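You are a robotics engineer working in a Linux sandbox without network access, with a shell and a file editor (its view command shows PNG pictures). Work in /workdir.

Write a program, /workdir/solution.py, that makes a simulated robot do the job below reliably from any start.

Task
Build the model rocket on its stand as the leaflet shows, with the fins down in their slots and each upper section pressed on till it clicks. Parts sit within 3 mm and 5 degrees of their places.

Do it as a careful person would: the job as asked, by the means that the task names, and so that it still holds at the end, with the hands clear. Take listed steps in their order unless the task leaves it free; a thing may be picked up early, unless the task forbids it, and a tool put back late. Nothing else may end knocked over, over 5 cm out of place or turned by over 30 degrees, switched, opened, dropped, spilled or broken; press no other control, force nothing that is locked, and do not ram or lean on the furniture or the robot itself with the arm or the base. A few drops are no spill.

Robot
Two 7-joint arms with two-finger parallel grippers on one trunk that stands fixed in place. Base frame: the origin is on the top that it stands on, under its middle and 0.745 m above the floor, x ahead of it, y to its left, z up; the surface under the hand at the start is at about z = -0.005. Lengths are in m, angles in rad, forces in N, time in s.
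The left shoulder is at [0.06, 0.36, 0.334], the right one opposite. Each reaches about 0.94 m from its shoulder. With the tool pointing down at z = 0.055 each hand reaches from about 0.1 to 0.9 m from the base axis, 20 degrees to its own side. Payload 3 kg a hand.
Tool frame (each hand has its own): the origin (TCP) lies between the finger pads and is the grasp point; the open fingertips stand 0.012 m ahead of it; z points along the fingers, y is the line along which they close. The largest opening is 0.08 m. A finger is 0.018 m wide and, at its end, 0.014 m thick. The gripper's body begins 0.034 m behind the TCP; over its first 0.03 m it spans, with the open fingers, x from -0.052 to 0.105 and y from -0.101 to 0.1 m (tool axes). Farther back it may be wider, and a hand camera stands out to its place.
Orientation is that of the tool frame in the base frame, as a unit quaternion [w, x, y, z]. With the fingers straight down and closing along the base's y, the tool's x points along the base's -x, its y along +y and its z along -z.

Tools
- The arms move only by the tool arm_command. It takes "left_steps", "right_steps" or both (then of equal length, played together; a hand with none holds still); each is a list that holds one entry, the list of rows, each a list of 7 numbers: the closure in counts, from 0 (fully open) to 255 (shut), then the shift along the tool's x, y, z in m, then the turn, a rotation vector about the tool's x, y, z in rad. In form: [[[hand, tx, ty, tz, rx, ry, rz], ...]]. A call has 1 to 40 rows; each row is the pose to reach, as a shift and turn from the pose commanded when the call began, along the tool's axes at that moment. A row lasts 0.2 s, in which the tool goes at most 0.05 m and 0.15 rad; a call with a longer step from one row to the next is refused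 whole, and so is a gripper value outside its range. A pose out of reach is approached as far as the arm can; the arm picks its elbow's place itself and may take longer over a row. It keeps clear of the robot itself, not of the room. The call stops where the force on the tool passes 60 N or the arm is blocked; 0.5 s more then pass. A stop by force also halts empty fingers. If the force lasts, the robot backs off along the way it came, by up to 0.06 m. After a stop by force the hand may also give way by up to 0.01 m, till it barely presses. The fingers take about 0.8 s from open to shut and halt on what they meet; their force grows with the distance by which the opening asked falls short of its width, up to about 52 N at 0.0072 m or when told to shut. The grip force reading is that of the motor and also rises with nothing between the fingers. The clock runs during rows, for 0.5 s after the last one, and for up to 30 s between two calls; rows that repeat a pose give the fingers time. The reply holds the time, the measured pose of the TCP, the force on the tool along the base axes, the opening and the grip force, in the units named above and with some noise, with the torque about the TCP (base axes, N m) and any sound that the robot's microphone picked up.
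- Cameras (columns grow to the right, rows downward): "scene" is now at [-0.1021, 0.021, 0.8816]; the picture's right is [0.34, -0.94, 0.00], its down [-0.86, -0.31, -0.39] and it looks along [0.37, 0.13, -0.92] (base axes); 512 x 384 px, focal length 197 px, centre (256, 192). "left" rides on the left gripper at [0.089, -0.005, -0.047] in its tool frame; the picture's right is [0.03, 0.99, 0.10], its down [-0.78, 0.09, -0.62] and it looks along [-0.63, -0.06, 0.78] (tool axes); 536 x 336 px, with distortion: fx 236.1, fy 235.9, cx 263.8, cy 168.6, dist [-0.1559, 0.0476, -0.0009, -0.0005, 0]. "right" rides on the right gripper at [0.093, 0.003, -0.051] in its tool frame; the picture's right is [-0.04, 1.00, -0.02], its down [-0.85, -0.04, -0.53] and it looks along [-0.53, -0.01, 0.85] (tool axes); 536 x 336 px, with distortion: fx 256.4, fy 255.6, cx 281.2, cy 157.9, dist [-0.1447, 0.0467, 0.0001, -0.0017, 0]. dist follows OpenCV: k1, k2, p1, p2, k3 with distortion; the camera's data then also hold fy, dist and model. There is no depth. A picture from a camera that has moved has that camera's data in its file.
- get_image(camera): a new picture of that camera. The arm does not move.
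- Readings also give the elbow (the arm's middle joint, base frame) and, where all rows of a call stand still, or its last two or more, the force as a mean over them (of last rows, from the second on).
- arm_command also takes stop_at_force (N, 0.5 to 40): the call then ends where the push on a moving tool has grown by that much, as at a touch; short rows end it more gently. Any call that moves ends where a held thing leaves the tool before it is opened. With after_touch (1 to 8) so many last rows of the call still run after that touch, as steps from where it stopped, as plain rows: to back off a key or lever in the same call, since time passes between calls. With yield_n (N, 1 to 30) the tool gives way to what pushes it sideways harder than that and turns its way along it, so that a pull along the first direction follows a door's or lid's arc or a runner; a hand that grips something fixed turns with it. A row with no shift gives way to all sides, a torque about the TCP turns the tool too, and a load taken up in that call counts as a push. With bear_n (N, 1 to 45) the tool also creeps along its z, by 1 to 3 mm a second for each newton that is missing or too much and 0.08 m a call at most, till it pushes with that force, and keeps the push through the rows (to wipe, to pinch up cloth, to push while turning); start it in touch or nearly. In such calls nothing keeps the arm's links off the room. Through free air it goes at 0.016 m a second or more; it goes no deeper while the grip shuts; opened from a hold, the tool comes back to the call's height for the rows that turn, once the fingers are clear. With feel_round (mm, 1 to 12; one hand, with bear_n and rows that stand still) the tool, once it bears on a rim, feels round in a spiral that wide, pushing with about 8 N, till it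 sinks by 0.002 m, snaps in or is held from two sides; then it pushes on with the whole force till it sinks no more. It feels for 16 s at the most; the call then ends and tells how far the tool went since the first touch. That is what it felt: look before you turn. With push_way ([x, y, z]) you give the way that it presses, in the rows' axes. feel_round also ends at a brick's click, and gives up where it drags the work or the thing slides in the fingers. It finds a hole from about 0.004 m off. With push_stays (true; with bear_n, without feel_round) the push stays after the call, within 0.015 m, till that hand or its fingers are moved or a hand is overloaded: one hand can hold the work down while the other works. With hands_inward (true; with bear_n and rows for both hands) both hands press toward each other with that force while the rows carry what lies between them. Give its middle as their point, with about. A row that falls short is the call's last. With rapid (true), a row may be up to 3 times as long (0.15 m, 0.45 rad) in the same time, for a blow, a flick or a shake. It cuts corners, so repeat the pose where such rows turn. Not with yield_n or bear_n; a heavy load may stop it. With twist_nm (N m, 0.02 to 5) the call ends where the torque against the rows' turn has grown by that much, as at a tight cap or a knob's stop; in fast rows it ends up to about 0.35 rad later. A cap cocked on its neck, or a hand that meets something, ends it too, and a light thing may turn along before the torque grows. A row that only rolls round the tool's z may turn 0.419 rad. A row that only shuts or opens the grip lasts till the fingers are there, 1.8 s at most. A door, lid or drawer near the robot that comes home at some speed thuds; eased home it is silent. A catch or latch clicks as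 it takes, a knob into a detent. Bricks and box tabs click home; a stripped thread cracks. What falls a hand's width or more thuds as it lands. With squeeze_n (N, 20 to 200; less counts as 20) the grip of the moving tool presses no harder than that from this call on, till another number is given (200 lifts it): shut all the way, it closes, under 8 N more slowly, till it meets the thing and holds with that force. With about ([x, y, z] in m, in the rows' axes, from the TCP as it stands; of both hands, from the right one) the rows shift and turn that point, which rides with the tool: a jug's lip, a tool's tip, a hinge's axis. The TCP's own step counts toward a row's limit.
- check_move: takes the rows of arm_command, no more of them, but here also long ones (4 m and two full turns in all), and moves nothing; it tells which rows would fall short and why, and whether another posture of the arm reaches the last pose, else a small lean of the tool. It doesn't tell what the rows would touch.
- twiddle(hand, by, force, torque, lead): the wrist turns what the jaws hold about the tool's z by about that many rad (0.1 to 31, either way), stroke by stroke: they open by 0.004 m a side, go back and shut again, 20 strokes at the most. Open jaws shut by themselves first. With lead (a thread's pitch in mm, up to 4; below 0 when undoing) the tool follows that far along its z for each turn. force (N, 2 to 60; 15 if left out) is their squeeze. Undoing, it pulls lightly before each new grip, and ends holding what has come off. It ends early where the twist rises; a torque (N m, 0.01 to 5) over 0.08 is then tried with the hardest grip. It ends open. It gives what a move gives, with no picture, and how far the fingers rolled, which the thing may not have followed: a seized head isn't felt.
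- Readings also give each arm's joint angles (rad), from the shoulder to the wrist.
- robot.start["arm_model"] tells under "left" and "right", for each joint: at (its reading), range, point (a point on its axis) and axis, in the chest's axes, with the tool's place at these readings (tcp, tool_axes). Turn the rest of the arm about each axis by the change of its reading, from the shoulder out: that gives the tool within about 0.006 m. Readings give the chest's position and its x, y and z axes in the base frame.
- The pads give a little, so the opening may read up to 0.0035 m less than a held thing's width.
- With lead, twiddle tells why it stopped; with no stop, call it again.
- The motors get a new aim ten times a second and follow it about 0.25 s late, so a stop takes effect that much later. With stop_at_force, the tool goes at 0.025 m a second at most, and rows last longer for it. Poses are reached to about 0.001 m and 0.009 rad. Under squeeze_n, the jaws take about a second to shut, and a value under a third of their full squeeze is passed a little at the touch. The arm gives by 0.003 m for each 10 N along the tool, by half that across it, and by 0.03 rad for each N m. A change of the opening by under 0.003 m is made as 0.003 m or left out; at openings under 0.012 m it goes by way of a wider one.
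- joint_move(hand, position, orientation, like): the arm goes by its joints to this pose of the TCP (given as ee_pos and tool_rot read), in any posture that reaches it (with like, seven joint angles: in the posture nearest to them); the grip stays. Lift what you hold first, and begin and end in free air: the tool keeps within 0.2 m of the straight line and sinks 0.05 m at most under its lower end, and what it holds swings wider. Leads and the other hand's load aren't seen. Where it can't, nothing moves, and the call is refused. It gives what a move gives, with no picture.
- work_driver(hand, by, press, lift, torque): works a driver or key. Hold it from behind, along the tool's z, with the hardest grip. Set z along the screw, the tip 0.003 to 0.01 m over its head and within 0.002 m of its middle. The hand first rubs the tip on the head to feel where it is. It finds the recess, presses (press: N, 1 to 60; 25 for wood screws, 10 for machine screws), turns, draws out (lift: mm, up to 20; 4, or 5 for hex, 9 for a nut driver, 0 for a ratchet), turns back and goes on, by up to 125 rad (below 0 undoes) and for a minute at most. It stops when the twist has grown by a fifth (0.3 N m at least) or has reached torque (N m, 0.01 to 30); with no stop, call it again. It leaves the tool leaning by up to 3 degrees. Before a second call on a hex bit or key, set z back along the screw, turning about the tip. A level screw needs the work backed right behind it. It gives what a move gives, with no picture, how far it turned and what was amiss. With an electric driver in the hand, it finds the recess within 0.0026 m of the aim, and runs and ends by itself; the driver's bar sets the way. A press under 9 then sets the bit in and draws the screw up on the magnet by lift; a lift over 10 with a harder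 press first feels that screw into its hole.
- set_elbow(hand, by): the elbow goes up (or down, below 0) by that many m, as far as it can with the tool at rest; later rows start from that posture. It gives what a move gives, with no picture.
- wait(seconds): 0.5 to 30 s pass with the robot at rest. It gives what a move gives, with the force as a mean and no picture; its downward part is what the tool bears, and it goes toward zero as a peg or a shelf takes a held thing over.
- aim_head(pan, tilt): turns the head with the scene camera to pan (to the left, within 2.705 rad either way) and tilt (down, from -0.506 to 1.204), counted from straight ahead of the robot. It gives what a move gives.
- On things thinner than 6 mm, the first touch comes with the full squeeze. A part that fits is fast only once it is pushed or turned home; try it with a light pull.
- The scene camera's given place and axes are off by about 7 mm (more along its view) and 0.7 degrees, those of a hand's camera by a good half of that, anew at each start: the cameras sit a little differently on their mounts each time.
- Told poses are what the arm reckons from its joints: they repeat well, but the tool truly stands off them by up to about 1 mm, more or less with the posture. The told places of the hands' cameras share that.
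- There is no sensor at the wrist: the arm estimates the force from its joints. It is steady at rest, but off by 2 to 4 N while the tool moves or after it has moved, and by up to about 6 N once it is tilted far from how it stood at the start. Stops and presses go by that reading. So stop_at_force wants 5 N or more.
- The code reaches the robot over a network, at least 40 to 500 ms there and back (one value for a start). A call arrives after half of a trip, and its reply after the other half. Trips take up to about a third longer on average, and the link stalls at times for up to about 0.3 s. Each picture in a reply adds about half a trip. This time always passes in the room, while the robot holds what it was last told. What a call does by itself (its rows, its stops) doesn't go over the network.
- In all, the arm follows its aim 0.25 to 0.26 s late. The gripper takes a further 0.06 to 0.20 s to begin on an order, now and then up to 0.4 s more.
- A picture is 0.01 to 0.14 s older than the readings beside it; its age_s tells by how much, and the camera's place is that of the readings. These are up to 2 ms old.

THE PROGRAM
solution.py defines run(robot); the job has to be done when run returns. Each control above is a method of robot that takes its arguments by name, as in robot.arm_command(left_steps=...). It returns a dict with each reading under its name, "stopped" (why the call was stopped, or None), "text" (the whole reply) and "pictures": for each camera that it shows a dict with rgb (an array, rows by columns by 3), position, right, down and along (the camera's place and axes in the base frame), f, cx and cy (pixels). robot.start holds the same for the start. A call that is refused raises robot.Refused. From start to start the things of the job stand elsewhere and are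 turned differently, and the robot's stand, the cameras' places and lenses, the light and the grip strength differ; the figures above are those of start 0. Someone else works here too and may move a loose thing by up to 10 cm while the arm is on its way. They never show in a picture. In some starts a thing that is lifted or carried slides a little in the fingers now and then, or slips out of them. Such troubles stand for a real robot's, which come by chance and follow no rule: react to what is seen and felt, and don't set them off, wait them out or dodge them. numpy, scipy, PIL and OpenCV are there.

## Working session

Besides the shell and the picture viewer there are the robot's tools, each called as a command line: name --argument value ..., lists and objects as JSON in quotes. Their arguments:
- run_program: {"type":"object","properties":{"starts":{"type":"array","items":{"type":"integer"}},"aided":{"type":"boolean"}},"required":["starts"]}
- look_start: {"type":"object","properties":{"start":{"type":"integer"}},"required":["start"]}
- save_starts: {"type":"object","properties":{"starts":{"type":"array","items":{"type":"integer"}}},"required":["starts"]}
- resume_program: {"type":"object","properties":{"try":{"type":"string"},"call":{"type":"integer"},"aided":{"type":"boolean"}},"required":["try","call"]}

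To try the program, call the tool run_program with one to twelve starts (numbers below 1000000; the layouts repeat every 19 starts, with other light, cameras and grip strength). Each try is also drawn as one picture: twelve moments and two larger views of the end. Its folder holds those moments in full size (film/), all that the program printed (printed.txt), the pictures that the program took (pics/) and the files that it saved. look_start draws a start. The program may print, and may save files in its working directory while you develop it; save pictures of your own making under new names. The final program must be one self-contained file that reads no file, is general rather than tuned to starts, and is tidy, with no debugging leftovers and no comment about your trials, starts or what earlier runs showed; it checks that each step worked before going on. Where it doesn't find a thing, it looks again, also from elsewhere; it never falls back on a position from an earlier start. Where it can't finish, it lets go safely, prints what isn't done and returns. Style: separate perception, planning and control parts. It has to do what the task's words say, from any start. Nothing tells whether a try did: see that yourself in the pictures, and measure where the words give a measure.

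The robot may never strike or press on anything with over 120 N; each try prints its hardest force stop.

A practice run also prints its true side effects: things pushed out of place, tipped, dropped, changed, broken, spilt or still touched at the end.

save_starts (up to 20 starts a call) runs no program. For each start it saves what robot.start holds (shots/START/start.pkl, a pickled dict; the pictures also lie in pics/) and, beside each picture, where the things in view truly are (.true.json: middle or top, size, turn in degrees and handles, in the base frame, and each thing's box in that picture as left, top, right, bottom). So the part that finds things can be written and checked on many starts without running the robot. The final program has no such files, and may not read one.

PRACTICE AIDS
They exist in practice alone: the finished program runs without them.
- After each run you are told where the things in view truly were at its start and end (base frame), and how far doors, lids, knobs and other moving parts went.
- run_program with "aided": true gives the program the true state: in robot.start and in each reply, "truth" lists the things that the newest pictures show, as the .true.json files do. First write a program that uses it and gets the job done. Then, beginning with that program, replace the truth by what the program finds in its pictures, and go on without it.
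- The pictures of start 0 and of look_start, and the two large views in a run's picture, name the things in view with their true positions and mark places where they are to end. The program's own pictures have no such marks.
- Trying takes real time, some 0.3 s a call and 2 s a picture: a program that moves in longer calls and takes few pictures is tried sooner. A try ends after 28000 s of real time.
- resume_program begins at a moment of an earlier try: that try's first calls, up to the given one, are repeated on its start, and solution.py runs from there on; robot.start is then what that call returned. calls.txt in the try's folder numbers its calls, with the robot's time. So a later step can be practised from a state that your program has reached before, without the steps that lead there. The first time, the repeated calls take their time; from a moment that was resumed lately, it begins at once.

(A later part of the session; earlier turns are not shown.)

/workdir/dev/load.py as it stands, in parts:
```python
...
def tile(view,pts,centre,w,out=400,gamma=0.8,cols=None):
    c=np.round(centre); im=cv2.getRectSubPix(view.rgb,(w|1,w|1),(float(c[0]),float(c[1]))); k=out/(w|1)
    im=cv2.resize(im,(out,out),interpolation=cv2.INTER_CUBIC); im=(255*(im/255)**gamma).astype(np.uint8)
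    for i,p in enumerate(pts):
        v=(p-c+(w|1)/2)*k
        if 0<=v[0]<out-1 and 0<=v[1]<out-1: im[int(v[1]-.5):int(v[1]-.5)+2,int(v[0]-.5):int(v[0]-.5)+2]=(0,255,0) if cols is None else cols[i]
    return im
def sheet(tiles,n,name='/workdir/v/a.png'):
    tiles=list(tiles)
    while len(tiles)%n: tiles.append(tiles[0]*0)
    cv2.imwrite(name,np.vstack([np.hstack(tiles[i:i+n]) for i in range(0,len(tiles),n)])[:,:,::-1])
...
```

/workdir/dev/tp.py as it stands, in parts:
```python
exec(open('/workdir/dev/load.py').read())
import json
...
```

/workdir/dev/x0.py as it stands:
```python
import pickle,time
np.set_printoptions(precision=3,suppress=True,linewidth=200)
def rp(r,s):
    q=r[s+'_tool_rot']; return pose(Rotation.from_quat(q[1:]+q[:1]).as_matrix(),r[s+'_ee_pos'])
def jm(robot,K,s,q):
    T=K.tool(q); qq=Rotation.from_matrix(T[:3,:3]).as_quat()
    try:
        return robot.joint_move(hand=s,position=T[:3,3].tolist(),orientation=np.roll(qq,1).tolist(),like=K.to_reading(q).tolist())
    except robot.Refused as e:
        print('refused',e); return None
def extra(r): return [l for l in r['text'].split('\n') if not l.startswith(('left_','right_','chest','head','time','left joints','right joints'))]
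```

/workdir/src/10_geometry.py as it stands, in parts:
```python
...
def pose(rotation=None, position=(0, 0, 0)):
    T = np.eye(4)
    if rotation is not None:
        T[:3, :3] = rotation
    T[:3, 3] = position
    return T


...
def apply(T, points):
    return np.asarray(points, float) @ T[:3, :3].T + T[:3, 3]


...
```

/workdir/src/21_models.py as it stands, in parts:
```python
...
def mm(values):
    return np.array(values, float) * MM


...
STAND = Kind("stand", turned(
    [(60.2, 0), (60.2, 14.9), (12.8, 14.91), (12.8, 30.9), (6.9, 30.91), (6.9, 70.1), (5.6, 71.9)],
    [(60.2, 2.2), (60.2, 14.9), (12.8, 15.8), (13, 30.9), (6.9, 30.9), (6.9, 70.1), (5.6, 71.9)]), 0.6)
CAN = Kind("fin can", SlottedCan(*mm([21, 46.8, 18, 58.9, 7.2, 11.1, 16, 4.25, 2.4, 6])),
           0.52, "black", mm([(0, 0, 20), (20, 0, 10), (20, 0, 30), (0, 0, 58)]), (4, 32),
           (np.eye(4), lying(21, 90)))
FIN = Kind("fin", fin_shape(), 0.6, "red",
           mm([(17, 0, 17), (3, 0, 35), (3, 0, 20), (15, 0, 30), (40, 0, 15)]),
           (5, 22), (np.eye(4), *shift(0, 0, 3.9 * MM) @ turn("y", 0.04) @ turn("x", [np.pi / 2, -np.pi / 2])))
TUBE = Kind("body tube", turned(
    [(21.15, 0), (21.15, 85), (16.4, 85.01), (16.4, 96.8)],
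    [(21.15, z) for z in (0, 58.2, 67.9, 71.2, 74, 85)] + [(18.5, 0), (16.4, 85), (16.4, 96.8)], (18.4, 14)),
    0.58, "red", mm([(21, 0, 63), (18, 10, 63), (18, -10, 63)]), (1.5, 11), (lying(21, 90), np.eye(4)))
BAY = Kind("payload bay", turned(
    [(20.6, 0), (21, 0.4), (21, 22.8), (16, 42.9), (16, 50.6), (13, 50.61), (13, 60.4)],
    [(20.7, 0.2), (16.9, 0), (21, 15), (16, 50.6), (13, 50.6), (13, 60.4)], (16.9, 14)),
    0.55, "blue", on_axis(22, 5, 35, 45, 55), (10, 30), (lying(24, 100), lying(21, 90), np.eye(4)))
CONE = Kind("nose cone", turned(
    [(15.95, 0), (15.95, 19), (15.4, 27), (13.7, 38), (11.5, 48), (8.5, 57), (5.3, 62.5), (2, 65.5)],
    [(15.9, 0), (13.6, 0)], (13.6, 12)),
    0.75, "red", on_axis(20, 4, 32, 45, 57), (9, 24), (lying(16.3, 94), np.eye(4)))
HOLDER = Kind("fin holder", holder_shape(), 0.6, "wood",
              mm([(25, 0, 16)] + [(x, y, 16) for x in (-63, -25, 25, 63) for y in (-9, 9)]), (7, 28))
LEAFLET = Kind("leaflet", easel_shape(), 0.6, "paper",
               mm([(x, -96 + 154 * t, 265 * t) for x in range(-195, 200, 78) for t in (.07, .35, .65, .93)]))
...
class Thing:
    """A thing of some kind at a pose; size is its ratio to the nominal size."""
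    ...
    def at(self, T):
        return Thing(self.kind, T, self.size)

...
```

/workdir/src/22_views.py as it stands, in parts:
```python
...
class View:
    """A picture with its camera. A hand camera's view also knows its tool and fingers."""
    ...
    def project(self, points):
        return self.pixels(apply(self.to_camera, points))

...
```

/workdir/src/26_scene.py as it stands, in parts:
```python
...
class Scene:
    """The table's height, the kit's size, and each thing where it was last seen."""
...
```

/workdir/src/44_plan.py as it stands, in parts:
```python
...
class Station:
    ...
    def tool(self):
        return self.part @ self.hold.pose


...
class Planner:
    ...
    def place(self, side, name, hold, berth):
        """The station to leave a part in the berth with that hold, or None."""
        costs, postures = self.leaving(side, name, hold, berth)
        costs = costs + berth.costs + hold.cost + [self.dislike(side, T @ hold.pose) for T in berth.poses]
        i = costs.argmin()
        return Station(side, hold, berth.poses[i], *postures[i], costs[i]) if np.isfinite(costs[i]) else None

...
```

run_program --starts '[0,3]' --aided true

```text
start 0: the program ran to its end; ended at 619 s after 462 calls; force stops 0; side effects: none; picture: runs/016_start0/film.png
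truly, at the start (base frame, m): rocket stand middle [0.243, 0.085, 0.029], turned -99.0 degrees; fin can middle [0.314, 0.251, 0.023], turned 119.0 degrees; rocket fin middle [0.368, -0.014, 0.021], turned -15.0 degrees; body tube middle [0.107, 0.194, 0.015], turned -9.0 degrees; payload bay middle [0.369, 0.06, 0.013], turned -77.0 degrees; nose cone middle [0.371, 0.148, 0.008], turned 31.0 degrees; leaflet middle [0.568, 0.413, 0.117], turned 85.0 degrees; leaflet middle [0.559, -0.007, 0.117], turned -94.0 degrees; leaflet middle [0.479, -0.475, 0.117], turned -95.0 degrees; deck nut middle [0.731, -0.201, 0.002], turned 125.0 degrees; fin holder middle [0.356, -0.063, 0.003], turned -105.0 degrees; deck nut middle [0.81, -0.222, 0.002], turned 63.0 degrees; planet carrier middle [0.334, -0.424, 0.007], turned -124.0 degrees; flight camera middle [0.779, 0.348, 0.006], turned 16.0 degrees
truly, at the end (base frame, m): rocket stand middle [0.243, 0.086, 0.029], turned -99.0 degrees; fin can middle [0.244, 0.085, 0.053], turned 159.0 degrees; rocket fin middle [0.278, 0.09, 0.05], turned 9.0 degrees; rocket fin middle [0.222, 0.113, 0.05], turned 129.0 degrees; body tube middle [0.244, 0.085, 0.117], turned -20.0 degrees; payload bay middle [0.244, 0.085, 0.181], turned -49.0 degrees; nose cone middle [0.244, 0.085, 0.231], turned -30.0 degrees
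                                                                                                                                                                                                                                                                                                                                                                                                                                                                                                                                                                                                                                                                                                                                                                                                                                                                                                                                                                                                                                                                                                                                                                                                                                                                                                                                                                                                                                                                                                                                                                                                                                                                                                                                                                                                                                                                                                                                                                                                                                                                                                                                                                                                                                                                                                                                                                                                                                                                       
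t 619 cpu 58 calls 438 pics 85 pecks [7, 0, 2, 0, 0, 0, 0]
520 slid payload bay [-4.5, 2.9, 108.2]
612 The rocket is built.

start 3: the program ran to its end; ended at 564 s after 421 calls; force stops 0; side effects: none; picture: runs/016_start3/film.png
truly, at the start (base frame, m): rocket stand middle [0.167, 0.108, 0.029], turned -85.0 degrees; fin can middle [0.374, 0.117, 0.022], turned -165.0 degrees; rocket fin middle [0.272, -0.202, 0.02], turned -15.0 degrees; body tube middle [0.352, -0.003, 0.013], turned -31.0 degrees; payload bay middle [0.18, -0.132, 0.011], turned 107.0 degrees; nose cone middle [0.337, 0.263, 0.006], turned -94.0 degrees; leaflet middle [0.643, 0.256, 0.115], turned 68.0 degrees; leaflet middle [0.556, -0.172, 0.115], turned -117.0 degrees; leaflet middle [0.428, -0.593, 0.115], turned -114.0 degrees; fin holder middle [0.285, -0.158, 0.0], turned -105.0 degrees; planet carrier middle [0.268, -0.466, 0.005], turned -120.0 degrees; ring gear middle [0.176, -0.407, 0.005], turned -105.0 degrees
truly, at the end (base frame, m): rocket stand middle [0.207, 0.144, 0.029], turned -85.0 degrees; fin can middle [0.207, 0.144, 0.055], turned 90.0 degrees; rocket fin middle [0.226, 0.178, 0.051], turned 60.0 degrees; rocket fin middle [0.168, 0.144, 0.051], turned -180.0 degrees; rocket fin middle [0.226, 0.111, 0.051], turned -60.0 degrees; body tube middle [0.207, 0.144, 0.125], turned -40.0 degrees; payload bay middle [0.18, -0.132, 0.011], turned 107.0 degrees; nose cone middle [0.337, 0.263, 0.006], turned -94.0 degrees
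                                                                                                                                                                                                                                                                                                                                                                                                                                                                                                                                                                                                                                                                                                                                                                                                                                                                                                                                                                                                                                                                                                                                                                                                                                                                                                                                                                                                                                                                                                                                                                                                                                                                                                                                                                                                                                                                                                                                                                                                                                                                                                                                                                                                                                                                                                                                                                    
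t 564 cpu 58 calls 408 pics 86 pecks [0, 0, 10, 0, 0]
98 Looking again: stand is not where it was.
365 refused
365 refused
545 Not done: payload bay, nose cone not fitted, as no hand can bring the payload bay to its place.
```

```bash
cd /workdir; cut -c1-200 runs/016_start0/printed.txt | head -150; ls runs/016_start0
```

```text
  50.7 survey 0 10 {'fin holder': [0.356, -0.062, 0.002], 'stand': [0.244, 0.086, 0.029], 'fin 1': [0.368, -0.014, 0.021], 'fin 2': [0.355, -0.062, 0.021], 'fin 3': [0.346, -0.111, 0.021], 'body tube'
  93.5 track 1 stand True [-1.0, -0.0, -0.5] [0.1, 0.1, 0.0] like 1.12
  93.5 gauge [-0.005  0.961] -> -0.0038 0.9449 [0.244 0.086 0.03 ]
  93.5 === CHOOSE call 49 fin can right lean -0 hold 0.0 cost 0.1 stand 1s
 100.5 track 3 fin can True [0.1, -0.6, 0.9] [0.2, 0.3, 0.5] like 1.29
 104.1 track 4 fin can True [-0.1, -0.0, -0.3] [0.1, 0.0, -0.0] like 1.25
 112.0 in_hand 5 fin can  [0.4, -0.2, 0.3] [0.3, -0.0, -0.0] clar 1.07 w 0.0392
 115.9 in_hand 6 fin can  [0.4, -0.2, 0.4] [0.2, 0.1, -0.1] clar 1.13 w 0.0392
 118.8 in_hand 7 fin can  [0.5, -0.1, 0.4] [0.2, 0.2, -0.1] clar 1.03 w 0.0392
 118.8 track 8 stand True [0.2, -0.4, 0.6] [0.1, -0.1, -0.0] like 1.25
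 123.9 in_hand 9 fin can  [0.4, -0.1, 0.4] [0.2, 0.1, -0.1] clar 1.04 w 0.0392
 123.9 track 10 stand True [0.1, -0.0, -0.0] [0.0, -0.0, -0.0] like 1.22
 129.5 in_hand 11 fin can  [0.4, -0.2, 0.4] [0.2, 0.2, -0.1] clar 1.08 w 0.0392
 129.5 track 12 stand True [-0.1, 0.1, -0.2] [-0.0, 0.0, 0.0] like 1.22
 129.5   peck [-0.1, 0.2, -2.2] seen [-0.0, 0.0, -2.3] miss [-1.6, -0.5, 0.0]
 135.8 in_hand 13 fin can  [0.5, -0.1, 0.4] [0.2, 0.3, -0.1] clar 1.03 w 0.0392
 135.8 track 14 stand True [-0.0, -0.0, -0.3] [-0.0, 0.0, 0.0] like 1.17
 135.8   peck [-0.9, -0.0, -1.9] seen [-0.9, -0.1, -1.7] miss [-0.4, 0.2, 0.0]
 141.8 in_hand 15 fin can  [0.5, -0.1, 0.4] [0.2, 0.2, -0.1] clar 1.06 w 0.0392
 141.8 track 16 stand True [-0.1, -0.0, 0.1] [0.0, 0.1, 0.0] like 1.22
 141.8   peck [-1.7, 2.2, 0.0] seen [-1.7, 2.2, -0.1] miss [3.1, -0.1, 0.0]
 148.0 in_hand 17 fin can  [0.6, -0.1, 0.4] [0.2, 0.3, -0.1] clar 1.07 w 0.0392
 148.0 track 18 stand True [0.0, -0.0, 0.1] [0.1, -0.0, -0.0] like 1.19
 148.0   peck [-0.1, 0.4, -1.7] seen [-0.1, 0.5, -1.8] miss [-0.6, -0.6, 0.0]
 153.9 in_hand 19 fin can  [0.5, -0.1, 0.4] [0.2, 0.3, -0.1] clar 1.05 w 0.0392
 153.9 track 20 stand True [0.3, -0.2, 0.0] [-0.0, 0.0, 0.0] like 1.21
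 153.9   peck [-1.9, 1.6, 0.2] seen [-2.3, 1.8, 0.2] miss [2.9, 0.5, 0.0]
 160.0 in_hand 21 fin can  [0.6, -0.1, 0.4] [0.2, 0.4, -0.1] clar 1.06 w 0.0392
 160.0 track 22 stand True [-0.2, 0.2, -0.0] [0.0, 0.0, -0.0] like 1.21
 160.0   peck [-0.6, 0.1, -2.1] seen [-0.4, -0.0, -2.1] miss [-0.9, -0.0, 0.0]
 165.9 in_hand 23 fin can  [0.6, -0.1, 0.3] [0.1, 0.4, -0.1] clar 1.03 w 0.0392
 165.9 track 24 stand True [0.1, 0.0, -0.2] [-0.0, -0.0, -0.0] like 1.20
 165.9   peck [-2.2, 2.3, -0.1] seen [-2.3, 2.3, 0.1] miss [3.4, 0.2, 0.0]
 170.2   entered [0.1, 0.1, -6.4]
 175.8    stop {'speed': 0.01, 'stop_at_force': 8} [-0.1, -0.1, 8.6] [ 0.8 -1.1 -0.2]
 175.8   lowered [-0.5, 0.0, 0.6]
 183.7 track 25 stand True [-0.0, 0.4, 1.3] [-0.1, -0.1, -0.1] like 1.27
 183.7 on_rocket 26 fin can ('h -0.2 like 1.10', [-0.5, 0.8])
 183.7 === CHOOSE call 128 fin 1 right lean 8 hold 0.0 cost 1.1 fin can 0s
 191.2 track 27 fin 1 True [-0.7, -0.4, 0.4] [0.1, -0.1, -0.3] like 1.28
 194.7 track 28 fin 1 True [-0.3, 0.1, 0.3] [0.0, -0.0, 0.1] like 1.29
 201.9 in_hand 29 fin  [0.1, -0.1, -0.0] [0.0, 0.0, -0.0] clar 1.35 w 0.003
 204.8 in_hand 30 fin  [-0.0, -0.1, 0.0] [-0.0, -0.1, -0.0] clar 1.46 w 0.003
 207.5 in_hand 31 fin  [-0.1, -0.1, 0.0] [-0.0, -0.2, -0.0] clar 1.46 w 0.003
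 207.5 track 32 fin can True [-0.9, -0.8, 0.2] [-0.4, -0.1, 0.2] like 1.00
 210.3 in_hand 33 fin  [-0.1, -0.1, -0.0] [-0.0, -0.2, -0.0] clar 1.34 w 0.003
 210.3 track 34 fin can True [0.0, -0.1, -0.2] [-0.1, -0.0, -0.0] like 0.96
 213.8   entered [0.4, 0.1, -6.8]
 220.4    stop {'speed': 0.01, 'stop_at_force': 8} [0.3, -0.1, 8.1] [1.7 0.  1.4]
 220.4   lowered [0.5, -0.1, 0.0]
 226.6 track 35 stand True [1.4, 0.8, -0.9] [-0.0, 0.1, 0.0] like 1.23
 226.6 on_rocket 36 fin 1 ('h -0.7 like 1.42', [0.1, -0.4])
 226.6 === CHOOSE call 161 fin 2 right lean 8 hold 0.0 cost 1.5 fin can 0s
 230.1 track 37 fin 2 True [-0.8, -0.7, 0.3] [-0.0, -0.1, -0.4] like 1.26
 233.6 track 38 fin 2 True [-0.2, 0.0, 0.3] [0.0, -0.0, 0.1] like 1.27
 240.8 in_hand 39 fin  [-0.0, 0.0, 0.4] [-0.1, -0.2, 0.0] clar 1.34 w 0.003
 246.0 in_hand 40 fin  [0.7, -0.0, 0.1] [-0.1, -0.0, -0.0] clar 1.43 w 0.003
 248.8 in_hand 41 fin  [0.7, -0.0, 0.1] [-0.1, -0.1, -0.0] clar 1.44 w 0.003
 248.8 track 42 fin can True [-0.5, -0.6, 0.2] [0.2, 0.2, 0.0] like 1.33
 254.0 in_hand 43 fin  [0.6, -0.1, 0.1] [-0.0, -0.1, -0.0] clar 1.40 w 0.003
 254.0 track 44 fin can True [0.0, -0.1, 0.1] [0.1, 0.1, -0.0] like 1.38
 259.2 in_hand 45 fin  [0.8, -0.1, 0.0] [-0.0, 0.0, -0.0] clar 1.46 w 0.003
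 259.2 track 46 fin can True [0.0, -0.0, -0.1] [-0.1, -0.1, -0.0] like 1.51
 259.2   peck [0.0, -0.1, 0.4] seen [0.2, -0.3, 0.5] miss [-0.1, -0.2, 0.0]
 265.1 in_hand 47 fin  [0.8, -0.1, 0.1] [-0.0, -0.0, -0.0] clar 1.47 w 0.003
 265.1 track 48 fin can True [0.0, 0.2, 0.2] [0.1, 0.1, -0.0] like 1.51
 265.1   peck [-0.8, -0.1, 0.6] seen [-0.9, -0.1, 0.4] miss [1.1, 0.4, 0.0]
 269.3   entered [-0.9, 0.5, -6.7]
 276.0    stop {'speed': 0.01, 'stop_at_force': 8} [0.0, 0.5, 7.9] [1.8 0.9 1.3]
 276.0   lowered [0.4, -0.4, -0.0]
 282.5 track 49 stand True [-0.1, 0.0, -0.7] [-0.0, 0.0, 0.0] like 1.30
 282.5 on_rocket 50 fin 2 ('h -0.6 like 1.46', [-0.5, 0.8])
 282.5 === CHOOSE call 208 fin 3 left lean 8 hold 0.0 cost 2.3 fin can 0s
 302.8 track 51 fin 3 True [-1.0, -0.6, 1.0] [0.1, -0.1, 0.2] like 1.16
 308.8 track 52 fin 3 True [-0.1, 0.0, -0.2] [-0.1, -0.0, -0.0] like 1.21
 316.0 in_hand 53 fin  [-0.5, -0.0, 0.1] [-0.2, -0.2, -0.0] clar 1.39 w 0.003
 323.1 in_hand 54 fin  [-0.1, -0.1, 0.1] [-0.0, -0.3, -0.1] clar 1.48 w 0.003
 325.8 in_hand 55 fin  [-0.1, -0.1, 0.1] [-0.0, -0.3, -0.1] clar 1.48 w 0.003
 325.8 track 56 fin can True [-0.6, 1.0, -0.1] [-0.2, -0.1, -0.5] like 1.18
 328.6 in_hand 57 fin  [-0.1, -0.1, 0.1] [0.0, -0.2, -0.1] clar 1.43 w 0.003
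 328.6 track 58 fin can True [0.1, -0.1, 0.1] [-0.1, -0.1, -0.1] like 1.22
 332.1   entered [0.1, 0.0, -6.4]
 338.7    stop {'speed': 0.01, 'stop_at_force': 8} [0.4, -0.2, 7.6] [-1.1 -0.1  1.8]
 338.7   lowered [0.5, -0.2, -0.4]
 349.0 track 59 stand True [0.7, -1.2, 0.9] [0.0, -0.0, -0.0] like 1.33
 349.0 on_rocket 60 fin 3 ('h 0.9 like 1.51', [1.0, -0.5])
 349.0 === CHOOSE call 253 body tube right lean -65 hold 0.7 cost 1.2 fin can 0s
 372.3 track 61 body tube True [-0.2, -0.8, -0.8] [0.0, 0.1, 0.1] like 1.52
 375.9 track 62 body tube True [-0.2, 0.1, -0.2] [0.0, 0.1, 0.0] like 1.47
 383.6 in_hand 63 body tube  [0.1, -0.0, 0.2] [-0.0, -0.4, 0.0] clar 1.54 w 0.0392
 391.6 in_hand 64 body tube  [0.2, -0.1, 0.1] [0.0, -0.3, -0.0] clar 1.41 w 0.0392
 394.4 in_hand 65 body tube  [0.1, -0.1, 0.1] [0.0, -0.3, -0.0] clar 1.41 w 0.0392
 394.4 track 66 fin can True [0.0, 0.7, -0.8] [0.2, 0.0, 0.3] like 1.09
 397.1 in_hand 67 body tube  [0.1, -0.1, 0.0] [0.0, -0.2, -0.0] clar 1.43 w 0.0392
 397.1 track 68 fin can True [-0.1, 0.0, -0.0] [0.1, -0.0, 0.0] like 0.92
 400.7   entered [-0.6, 0.0, -6.6]
 403.3    stop {'speed': 0.01, 'stop_at_force': 8} [0.5, -0.1, 9.2] [ 0.3 -1.9  2.7]
 403.3   lowered [0.5, -0.0, 1.2]
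 406.4    stop {'speed': 0.006, 'stop_at_force': 20} [0.0, -0.2, 18.0] [ 1.4 -1.9  2.3]
 410.0    stop {'speed': 0.006, 'stop_at_force': 32} [0.6, 0.4, 18.1] [ 1.1 -2.7  4.4]
 413.0    reply 295 ['heard: snap']
 414.1    stop {'speed': 0.006, 'stop_at_force': 40} [0.3, 0.1, 16.8] [ 1.6 -1.3  4.7]
 420.7 track 69 stand True [-0.6, 0.2, 0.5] [-0.0, -0.1, -0.0] like 1.37
 420.7 on_rocket 70 body tube ('h 0.8 like 1.24', [0.8, -0.5])
 465.8 survey 71 8 {} missing ['payload bay']
 489.9 survey 72 3 {} missing ['payload bay']
 501.6 survey 73 3 {'payload bay': [0.369, 0.062, 0.014]} missing []
 501.6 === CHOOSE call 352 payload bay right lean -75 hold 0.3 cost 2.5 body tube 9s
 509.3 track 74 payload bay True [-0.8, 0.6, 1.2] [0.2, 0.0, 0.2] like 1.24
 512.9 track 75 payload bay True [0.1, -0.1, -0.8] [0.1, 0.0, -0.1] like 1.25
 520.4 in_hand 76 payload bay SLID [-4.0, -0.1, 1.5] [0.0, 6.2, 0.0] clar 1.36 w 0.0389
 534.4 in_hand 77 payload bay  [0.2, -0.0, -0.1] [0.0, -0.1, -0.0] clar 1.33 w 0.0389
 537.2 in_hand 78 payload bay  [0.2, -0.0, -0.1] [0.0, -0.2, 0.0] clar 1.26 w 0.0389
 537.2 track 79 body tube True [0.5, -0.4, -0.6] [-0.0, 0.1, -0.0] like 1.34
 539.9 in_hand 80 payload bay  [0.1, 0.0, -0.1] [-0.0, -0.3, 0.0] clar 1.24 w 0.0389
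 539.9 track 81 body tube True [-0.3, 0.2, 0.1] [0.0, 0.1, 0.0] like 1.39
 543.3   entered [0.4, 0.5, -6.3]
 545.8    stop {'speed': 0.01, 'stop_at_force': 8} [-0.2, 0.0, 11.0] [ 1.8 -0.6  3.4]
 545.8   lowered [-0.2, -0.0, 2.9]
 547.8    reply 386 ['heard: snap']
 548.9    stop {'speed': 0.006, 'stop_at_force': 20} [-0.5, 0.1, 17.2] [ 1.5 -1.8  1.7]
 556.1 track 82 stand True [-0.4, 0.7, 0.7] [-0.0, -0.1, -0.0] like 1.31
 556.1 on_rocket 83 payload bay ('h 1.1 like 1.18', [-0.2, -0.1])
 556.1 === CHOOSE call 392 nose cone right lean -82 hold 2.5 cost 3.8 payload bay 1s
 564.9 track 84 nose cone True [-0.8, -0.2, -0.4] [-0.0, 0.0, 0.6] like 1.13
 568.5 track 85 nose cone True [0.0, -0.1, 0.1] [-0.1, 0.1, -0.1] like 1.13
 575.7 in_hand 86 nose cone  [-0.2, -0.1, 0.6] [0.0, 0.2, -0.0] clar 1.07 w 0.027
 586.6 in_hand 87 nose cone  [-0.3, -0.1, 0.7] [0.0, 0.0, -0.1] clar 1.11 w 0.027
 589.5 in_hand 88 nose cone  [-0.2, -0.1, 0.7] [0.0, 0.0, -0.1] clar 1.09 w 0.027
 589.5 track 89 payload bay True [0.2, -0.3, -0.6] [0.1, -0.1, -0.1] like 1.42
 593.4 in_hand 90 nose cone  [-0.3, -0.1, 0.7] [0.0, 0.0, -0.1] clar 1.16 w 0.027
 593.4 track 91 payload bay True [0.5, -0.3, -0.5] [0.2, 0.2, 0.1] like 1.33
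 596.8   entered [-0.3, 0.4, -6.3]
 599.2    stop {'speed': 0.01, 'stop_at_force': 8} [0.2, 0.1, 9.8] [ 1.7 -0.9  4.9]
 599.2   lowered [0.2, 0.1, 1.8]
 602.4    stop {'speed': 0.006, 'stop_at_force': 20} [-0.2, 0.1, 17.9] [ 1.6 -1.2  3.3]
 605.0    reply 430 ['heard: snap']
 606.1    stop {'speed': 0.006, 'stop_at_force': 32} [-0.2, 0.1, 16.7] [ 1.1 -1.1  3.1]
 612.3 track 92 stand True [0.3, 0.0, 0.9] [0.0, 0.0, 0.0] like 1.28
 612.3 on_rocket 93 nose cone ('h 1.6 like 1.27', [-0.4, 0.1])
 612.3 >>> The rocket is built.
                                                                                                                                                                                                        
t 619 cpu 58 calls 438 pics 85 pecks [7, 0, 2, 0, 0, 0, 0]
520 slid payload bay [-4.5, 2.9, 108.2]
612 The rocket is built.
calls.txt
film
film.png
fit0.jpg
fit1.jpg
fit2.jpg
fit3.jpg
log.pkl
pics
printed.txt
solution.py
```

View /workdir/runs/016_start0/film.png

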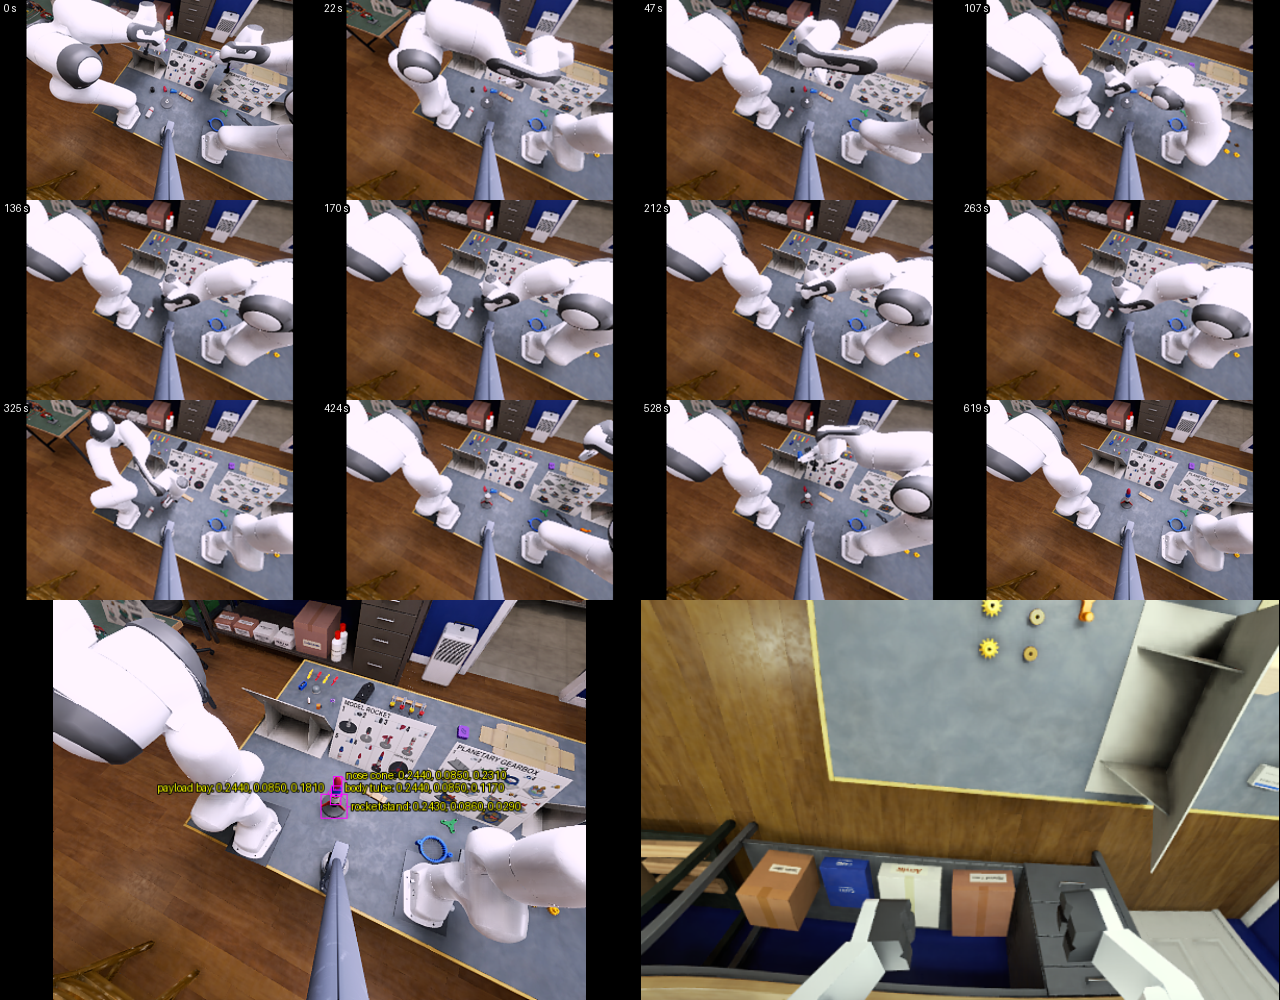

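```bash
cd /workdir && cut -c1-260 runs/016_start3/printed.txt | grep -v -E "in_hand|track" | head -70
```

```text
  40.4 survey 0 10 {'fin holder': [0.286, -0.158, 0.003], 'stand': [0.167, 0.107, 0.029], 'fin 1': [0.272, -0.203, 0.023], 'fin 2': [0.285, -0.157, 0.022], 'fin 3': [0.297, -0.112, 0.022], 'body tube': [0.352, -0.004, 0.012], 'nose cone': [0.336, 0.263, 0.006]
  69.2 gauge [-0.009  1.051] -> -0.0097 1.0488 [0.168 0.107 0.028]
  69.2 === CHOOSE call 45 fin can right lean -0 hold 0.0 cost 0.1 stand 1s
  98.4 >>> Looking again: stand is not where it was.
 123.0 survey 16 3 {'stand': [0.206, 0.143, 0.028]} missing ['fin can', 'payload bay']
 155.3   entered [-0.2, 0.6, -6.6]
 161.2    stop {'speed': 0.01, 'stop_at_force': 8} [0.6, -0.1, 9.4] [-0.6 -0.4  0.9]
 161.2   lowered [0.6, -0.0, 1.4]
 166.9 on_rocket 27 fin can ('h 0.8 like 1.08', [0.4, -0.3])
 166.9 === CHOOSE call 122 fin 1 left lean 28 hold 0.6 cost 2.1 fin can 1s
 212.1   entered [-0.3, -0.1, -6.6]
 219.3    stop {'speed': 0.01, 'stop_at_force': 8} [-0.2, 0.4, 8.1] [-2.2  0.7  1.5]
 219.3   lowered [-0.3, 0.3, 0.1]
 228.5 on_rocket 37 fin 1 ('h 0.8 like 1.52', [0.9, -1.0])
 228.5 === CHOOSE call 162 fin 3 right lean 18 hold 0.3 cost 2.4 fin can 1s
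 243.9    hop dev right [-0.675  0.419  1.171 -2.056 -1.819  0.662  1.392] [-1.674 -0.484  1.884 -2.063 -1.277  1.341  1.384]
 278.3   peck [0.5, 0.4, 0.7] seen [0.1, 0.2, 0.8] miss [0.8, 0.2, 0.0]
 283.8   peck [-0.1, 0.0, 0.9] seen [0.2, 0.1, 0.9] miss [0.4, 0.1, 0.0]
 289.4   peck [0.4, -0.2, 0.3] seen [0.3, -0.4, 0.2] miss [-0.2, -0.5, 0.0]
 294.9   peck [-0.5, -0.1, 0.4] seen [-0.3, -0.4, 0.3] miss [-0.2, 0.3, 0.0]
 300.7   peck [0.6, -0.8, 0.7] seen [0.9, -0.0, 0.8] miss [0.6, -0.6, 0.0]
 306.4   peck [-0.0, -0.7, 0.8] seen [-0.1, -1.0, 1.1] miss [-0.5, -0.2, 0.0]
 311.9   peck [0.2, 0.8, 1.0] seen [0.2, 0.9, 0.8] miss [0.9, 0.4, 0.0]
 317.5   peck [-0.0, -0.2, 0.9] seen [0.1, 0.2, 1.2] miss [0.4, 0.0, 0.0]
 323.1   peck [-0.4, -0.7, 1.0] seen [-0.5, -0.7, 0.5] miss [-0.8, 0.1, 0.0]
 328.8   peck [0.5, -0.4, 0.7] seen [0.5, -0.2, 0.8] miss [0.2, -0.5, 0.0]
 332.9   entered [0.1, 0.4, -6.5]
 340.0    stop {'speed': 0.01, 'stop_at_force': 8} [0.9, 0.7, 8.8] [-0.4 -1.9  1.3]
 340.0   lowered [-0.0, -0.1, 0.8]
 348.4 on_rocket 67 fin 3 ('h -1.1 like 1.49', [-0.7, 0.6])
 348.4 === CHOOSE call 266 fin 2 right lean -12 hold 0.6 cost 4.2 fin can 0s
 365.0    REFUSED hop right [ 1.087  0.223 -0.033 -2.601  2.485  3.467 -0.421] [ 1.01   0.217  0.3   -2.302  0.218  2.442 -1.222]
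 365.0    REFUSED hop right [ 1.087  0.223 -0.033 -2.601  2.485  3.467 -0.421] [ 1.048  0.22   0.134 -2.452  1.352  2.955 -0.821]
 381.3   entered [-0.4, 0.2, -6.0]
 388.5    stop {'speed': 0.01, 'stop_at_force': 8} [0.0, 0.2, 7.1] [-0.8 -0.5  1.6]
 388.5   lowered [0.2, 0.1, -0.8]
 394.2 on_rocket 77 fin 2 ('h 1.5 like 1.39', [1.6, -0.4])
 394.2 === CHOOSE call 301 body tube left lean -65 hold 0.0 cost 0.2 fin can 0s
 448.3   entered [0.5, 0.3, -6.5]
 451.1    stop {'speed': 0.01, 'stop_at_force': 8} [-0.2, -0.2, 10.0] [-3.   1.5  3.3]
 451.1   lowered [-0.2, -0.3, 2.0]
 453.8    stop {'speed': 0.006, 'stop_at_force': 20} [0.1, -0.5, 17.9] [-2.4  2.6  3.3]
 457.1    stop {'speed': 0.006, 'stop_at_force': 32} [-0.1, 0.3, 18.1] [-3.4  1.3  3.5]
 459.8    reply 347 ['heard: snap']
 460.8    stop {'speed': 0.006, 'stop_at_force': 40} [-0.4, 0.3, 16.8] [-2.9  2.5  2.2]
 469.4 on_rocket 87 body tube ('h -0.0 like 1.18', [0.1, -0.1])
 502.7 survey 88 8 {} missing ['payload bay']
 520.8 survey 89 3 {} missing ['payload bay']
 532.0 survey 90 3 {} missing ['payload bay']
 545.0 survey 91 3 {'payload bay': [0.179, -0.132, 0.009]} missing []
 545.0 >>> Not done: payload bay, nose cone not fitted, as no hand can bring the payload bay to its place.
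                                                                                                                                                                                                                                                                    
t 564 cpu 58 calls 408 pics 86 pecks [0, 0, 10, 0, 0]
98 Looking again: stand is not where it was.
365 refused
365 refused
545 Not done: payload bay, nose cone not fitted, as no hand can bring the payload bay to its place.
```

View /workdir/runs/016_start3/fit2.jpg

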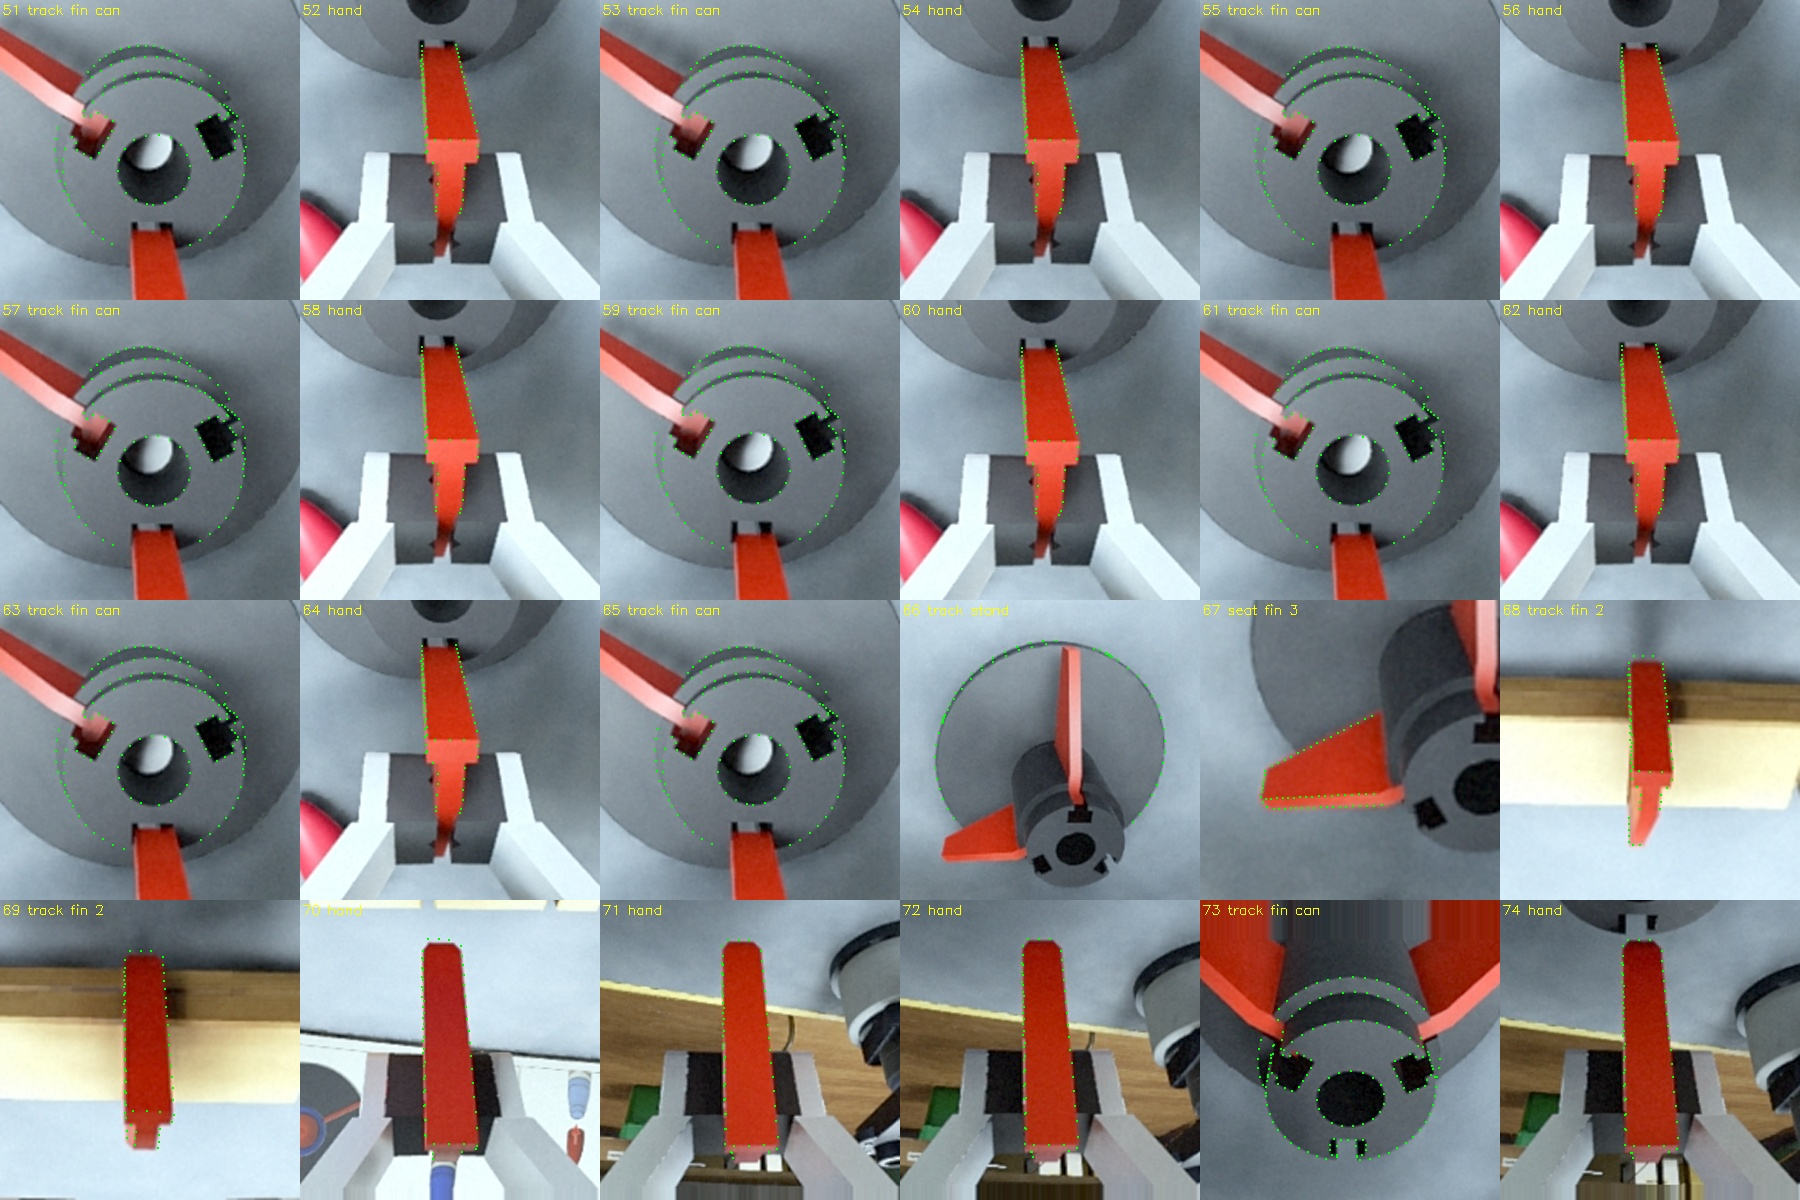

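```bash
cd /workdir && cat >> dev/load.py <<'E'
KINDS={k.name:k for k in (STAND,CAN,FIN,TUBE,BAY,CONE,HOLDER,LEAFLET)}
def und(d): return d and Thing(KINDS[d[0]],d[1],d[2])
class Run:
    def __init__(R,name):
        R.name=name; R.d=pickle.load(open(f'/workdir/runs/{name}/log.pkl','rb')); R.log=R.d['log']
    def view(R,i):
        e=R.d['views'][i]; v=View(dict(e['pic'],rgb=cv2.imdecode(e['pic']['rgb'],1)),e['tool'],e['opening']); v.place(e['pose']); return v
    def views(R,i):
        e=R.log[i]; V=[R.view(j) for j in e['views']]
        for v,s in zip(V,e['screens']): v.screens+=[und(t) for t in s]
        return V
    def scene(R,i):
        e=R.log[i]; S=Scene([(.06,.36,.334),(.06,-.36,.334)]); S.floor,S.size,S.built=e['floor'],e['size'],list(e['built'])
        S.things={n:und(t) for n,t in e['things'].items()}; S.leaflets=[und(t) for t in e['leaflets']]; S.lost={n:und(t) for n,t in e.get('lost',{}).items()}
        if e['what'] in('track','gauge'): S.things[e['name']]=und(e['before'])
        return S
E
cat > dev/z.py <<'E'
exec(open('/workdir/dev/load.py').read())
T=[]
for run,ids in (('016_start3',(40,41,42,44,46,48,50,52,54,56,58,60,62,64,70,71,74)),('016_start0',(30,33,45,47,53,54,57))):
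  R=Run(run)
  for i in ids:
    e=R.log[i]; assert e['what']=='in_hand',i
    v=R.views(i)[0]; t=und(e['after']); t=t.at(v.tool@t.pose); c=v.project(t.pose[:3,3])
    im=tile(v,v.project(apply(t.scaled,mm([(0,y,0) for y in (-3.9,0,3.9)]))),c,44,300,.6); cv2.putText(im,str(i),(2,14),0,.5,(255,255,0),1); T.append(im)
sheet(T,6)
E
python3 dev/z.py; grep -E "in_hand (4|5|6)" runs/016_start3/printed.txt
```

```text
  87.1 in_hand 5 fin can  [-0.1, -0.0, -0.4] [0.0, -0.2, 0.0] clar 1.18 w 0.0441
  94.2 in_hand 6 fin can  [-0.2, -0.1, -0.4] [0.0, -0.1, -0.0] clar 1.39 w 0.0441
 261.4 in_hand 40 fin  [0.3, -0.2, 0.5] [-0.0, -0.1, -0.1] clar 1.45 w 0.0036
 268.0 in_hand 41 fin  [0.2, -0.2, 0.6] [-0.1, -0.1, -0.1] clar 1.53 w 0.0036
 270.5 in_hand 42 fin  [0.3, -0.2, 0.6] [-0.0, -0.1, -0.1] clar 1.51 w 0.0036
 273.2 in_hand 44 fin  [0.6, -0.2, 0.5] [-0.0, 0.1, -0.1] clar 1.44 w 0.0036
 278.3 in_hand 46 fin  [0.6, -0.3, 0.4] [0.0, 0.1, -0.1] clar 1.51 w 0.0036
 283.8 in_hand 48 fin  [0.7, -0.3, 0.4] [0.0, 0.1, -0.1] clar 1.51 w 0.0036
 289.4 in_hand 50 fin  [0.7, -0.2, 0.4] [-0.0, 0.1, -0.1] clar 1.53 w 0.0036
 294.9 in_hand 52 fin  [0.6, -0.3, 0.4] [0.0, 0.1, -0.1] clar 1.52 w 0.0036
 300.7 in_hand 54 fin  [0.6, -0.2, 0.4] [-0.0, 0.1, -0.1] clar 1.53 w 0.0036
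 306.4 in_hand 56 fin  [0.8, -0.3, 0.4] [0.0, 0.1, -0.1] clar 1.52 w 0.0036
 311.9 in_hand 58 fin  [0.6, -0.2, 0.5] [-0.0, 0.0, -0.1] clar 1.52 w 0.0036
 317.5 in_hand 60 fin  [0.8, -0.3, 0.4] [0.0, 0.1, -0.1] clar 1.52 w 0.0036
 323.1 in_hand 62 fin  [0.7, -0.3, 0.4] [0.0, 0.1, -0.1] clar 1.50 w 0.0036
 328.8 in_hand 64 fin  [0.6, -0.2, 0.5] [-0.0, 0.1, -0.1] clar 1.54 w 0.0036
```

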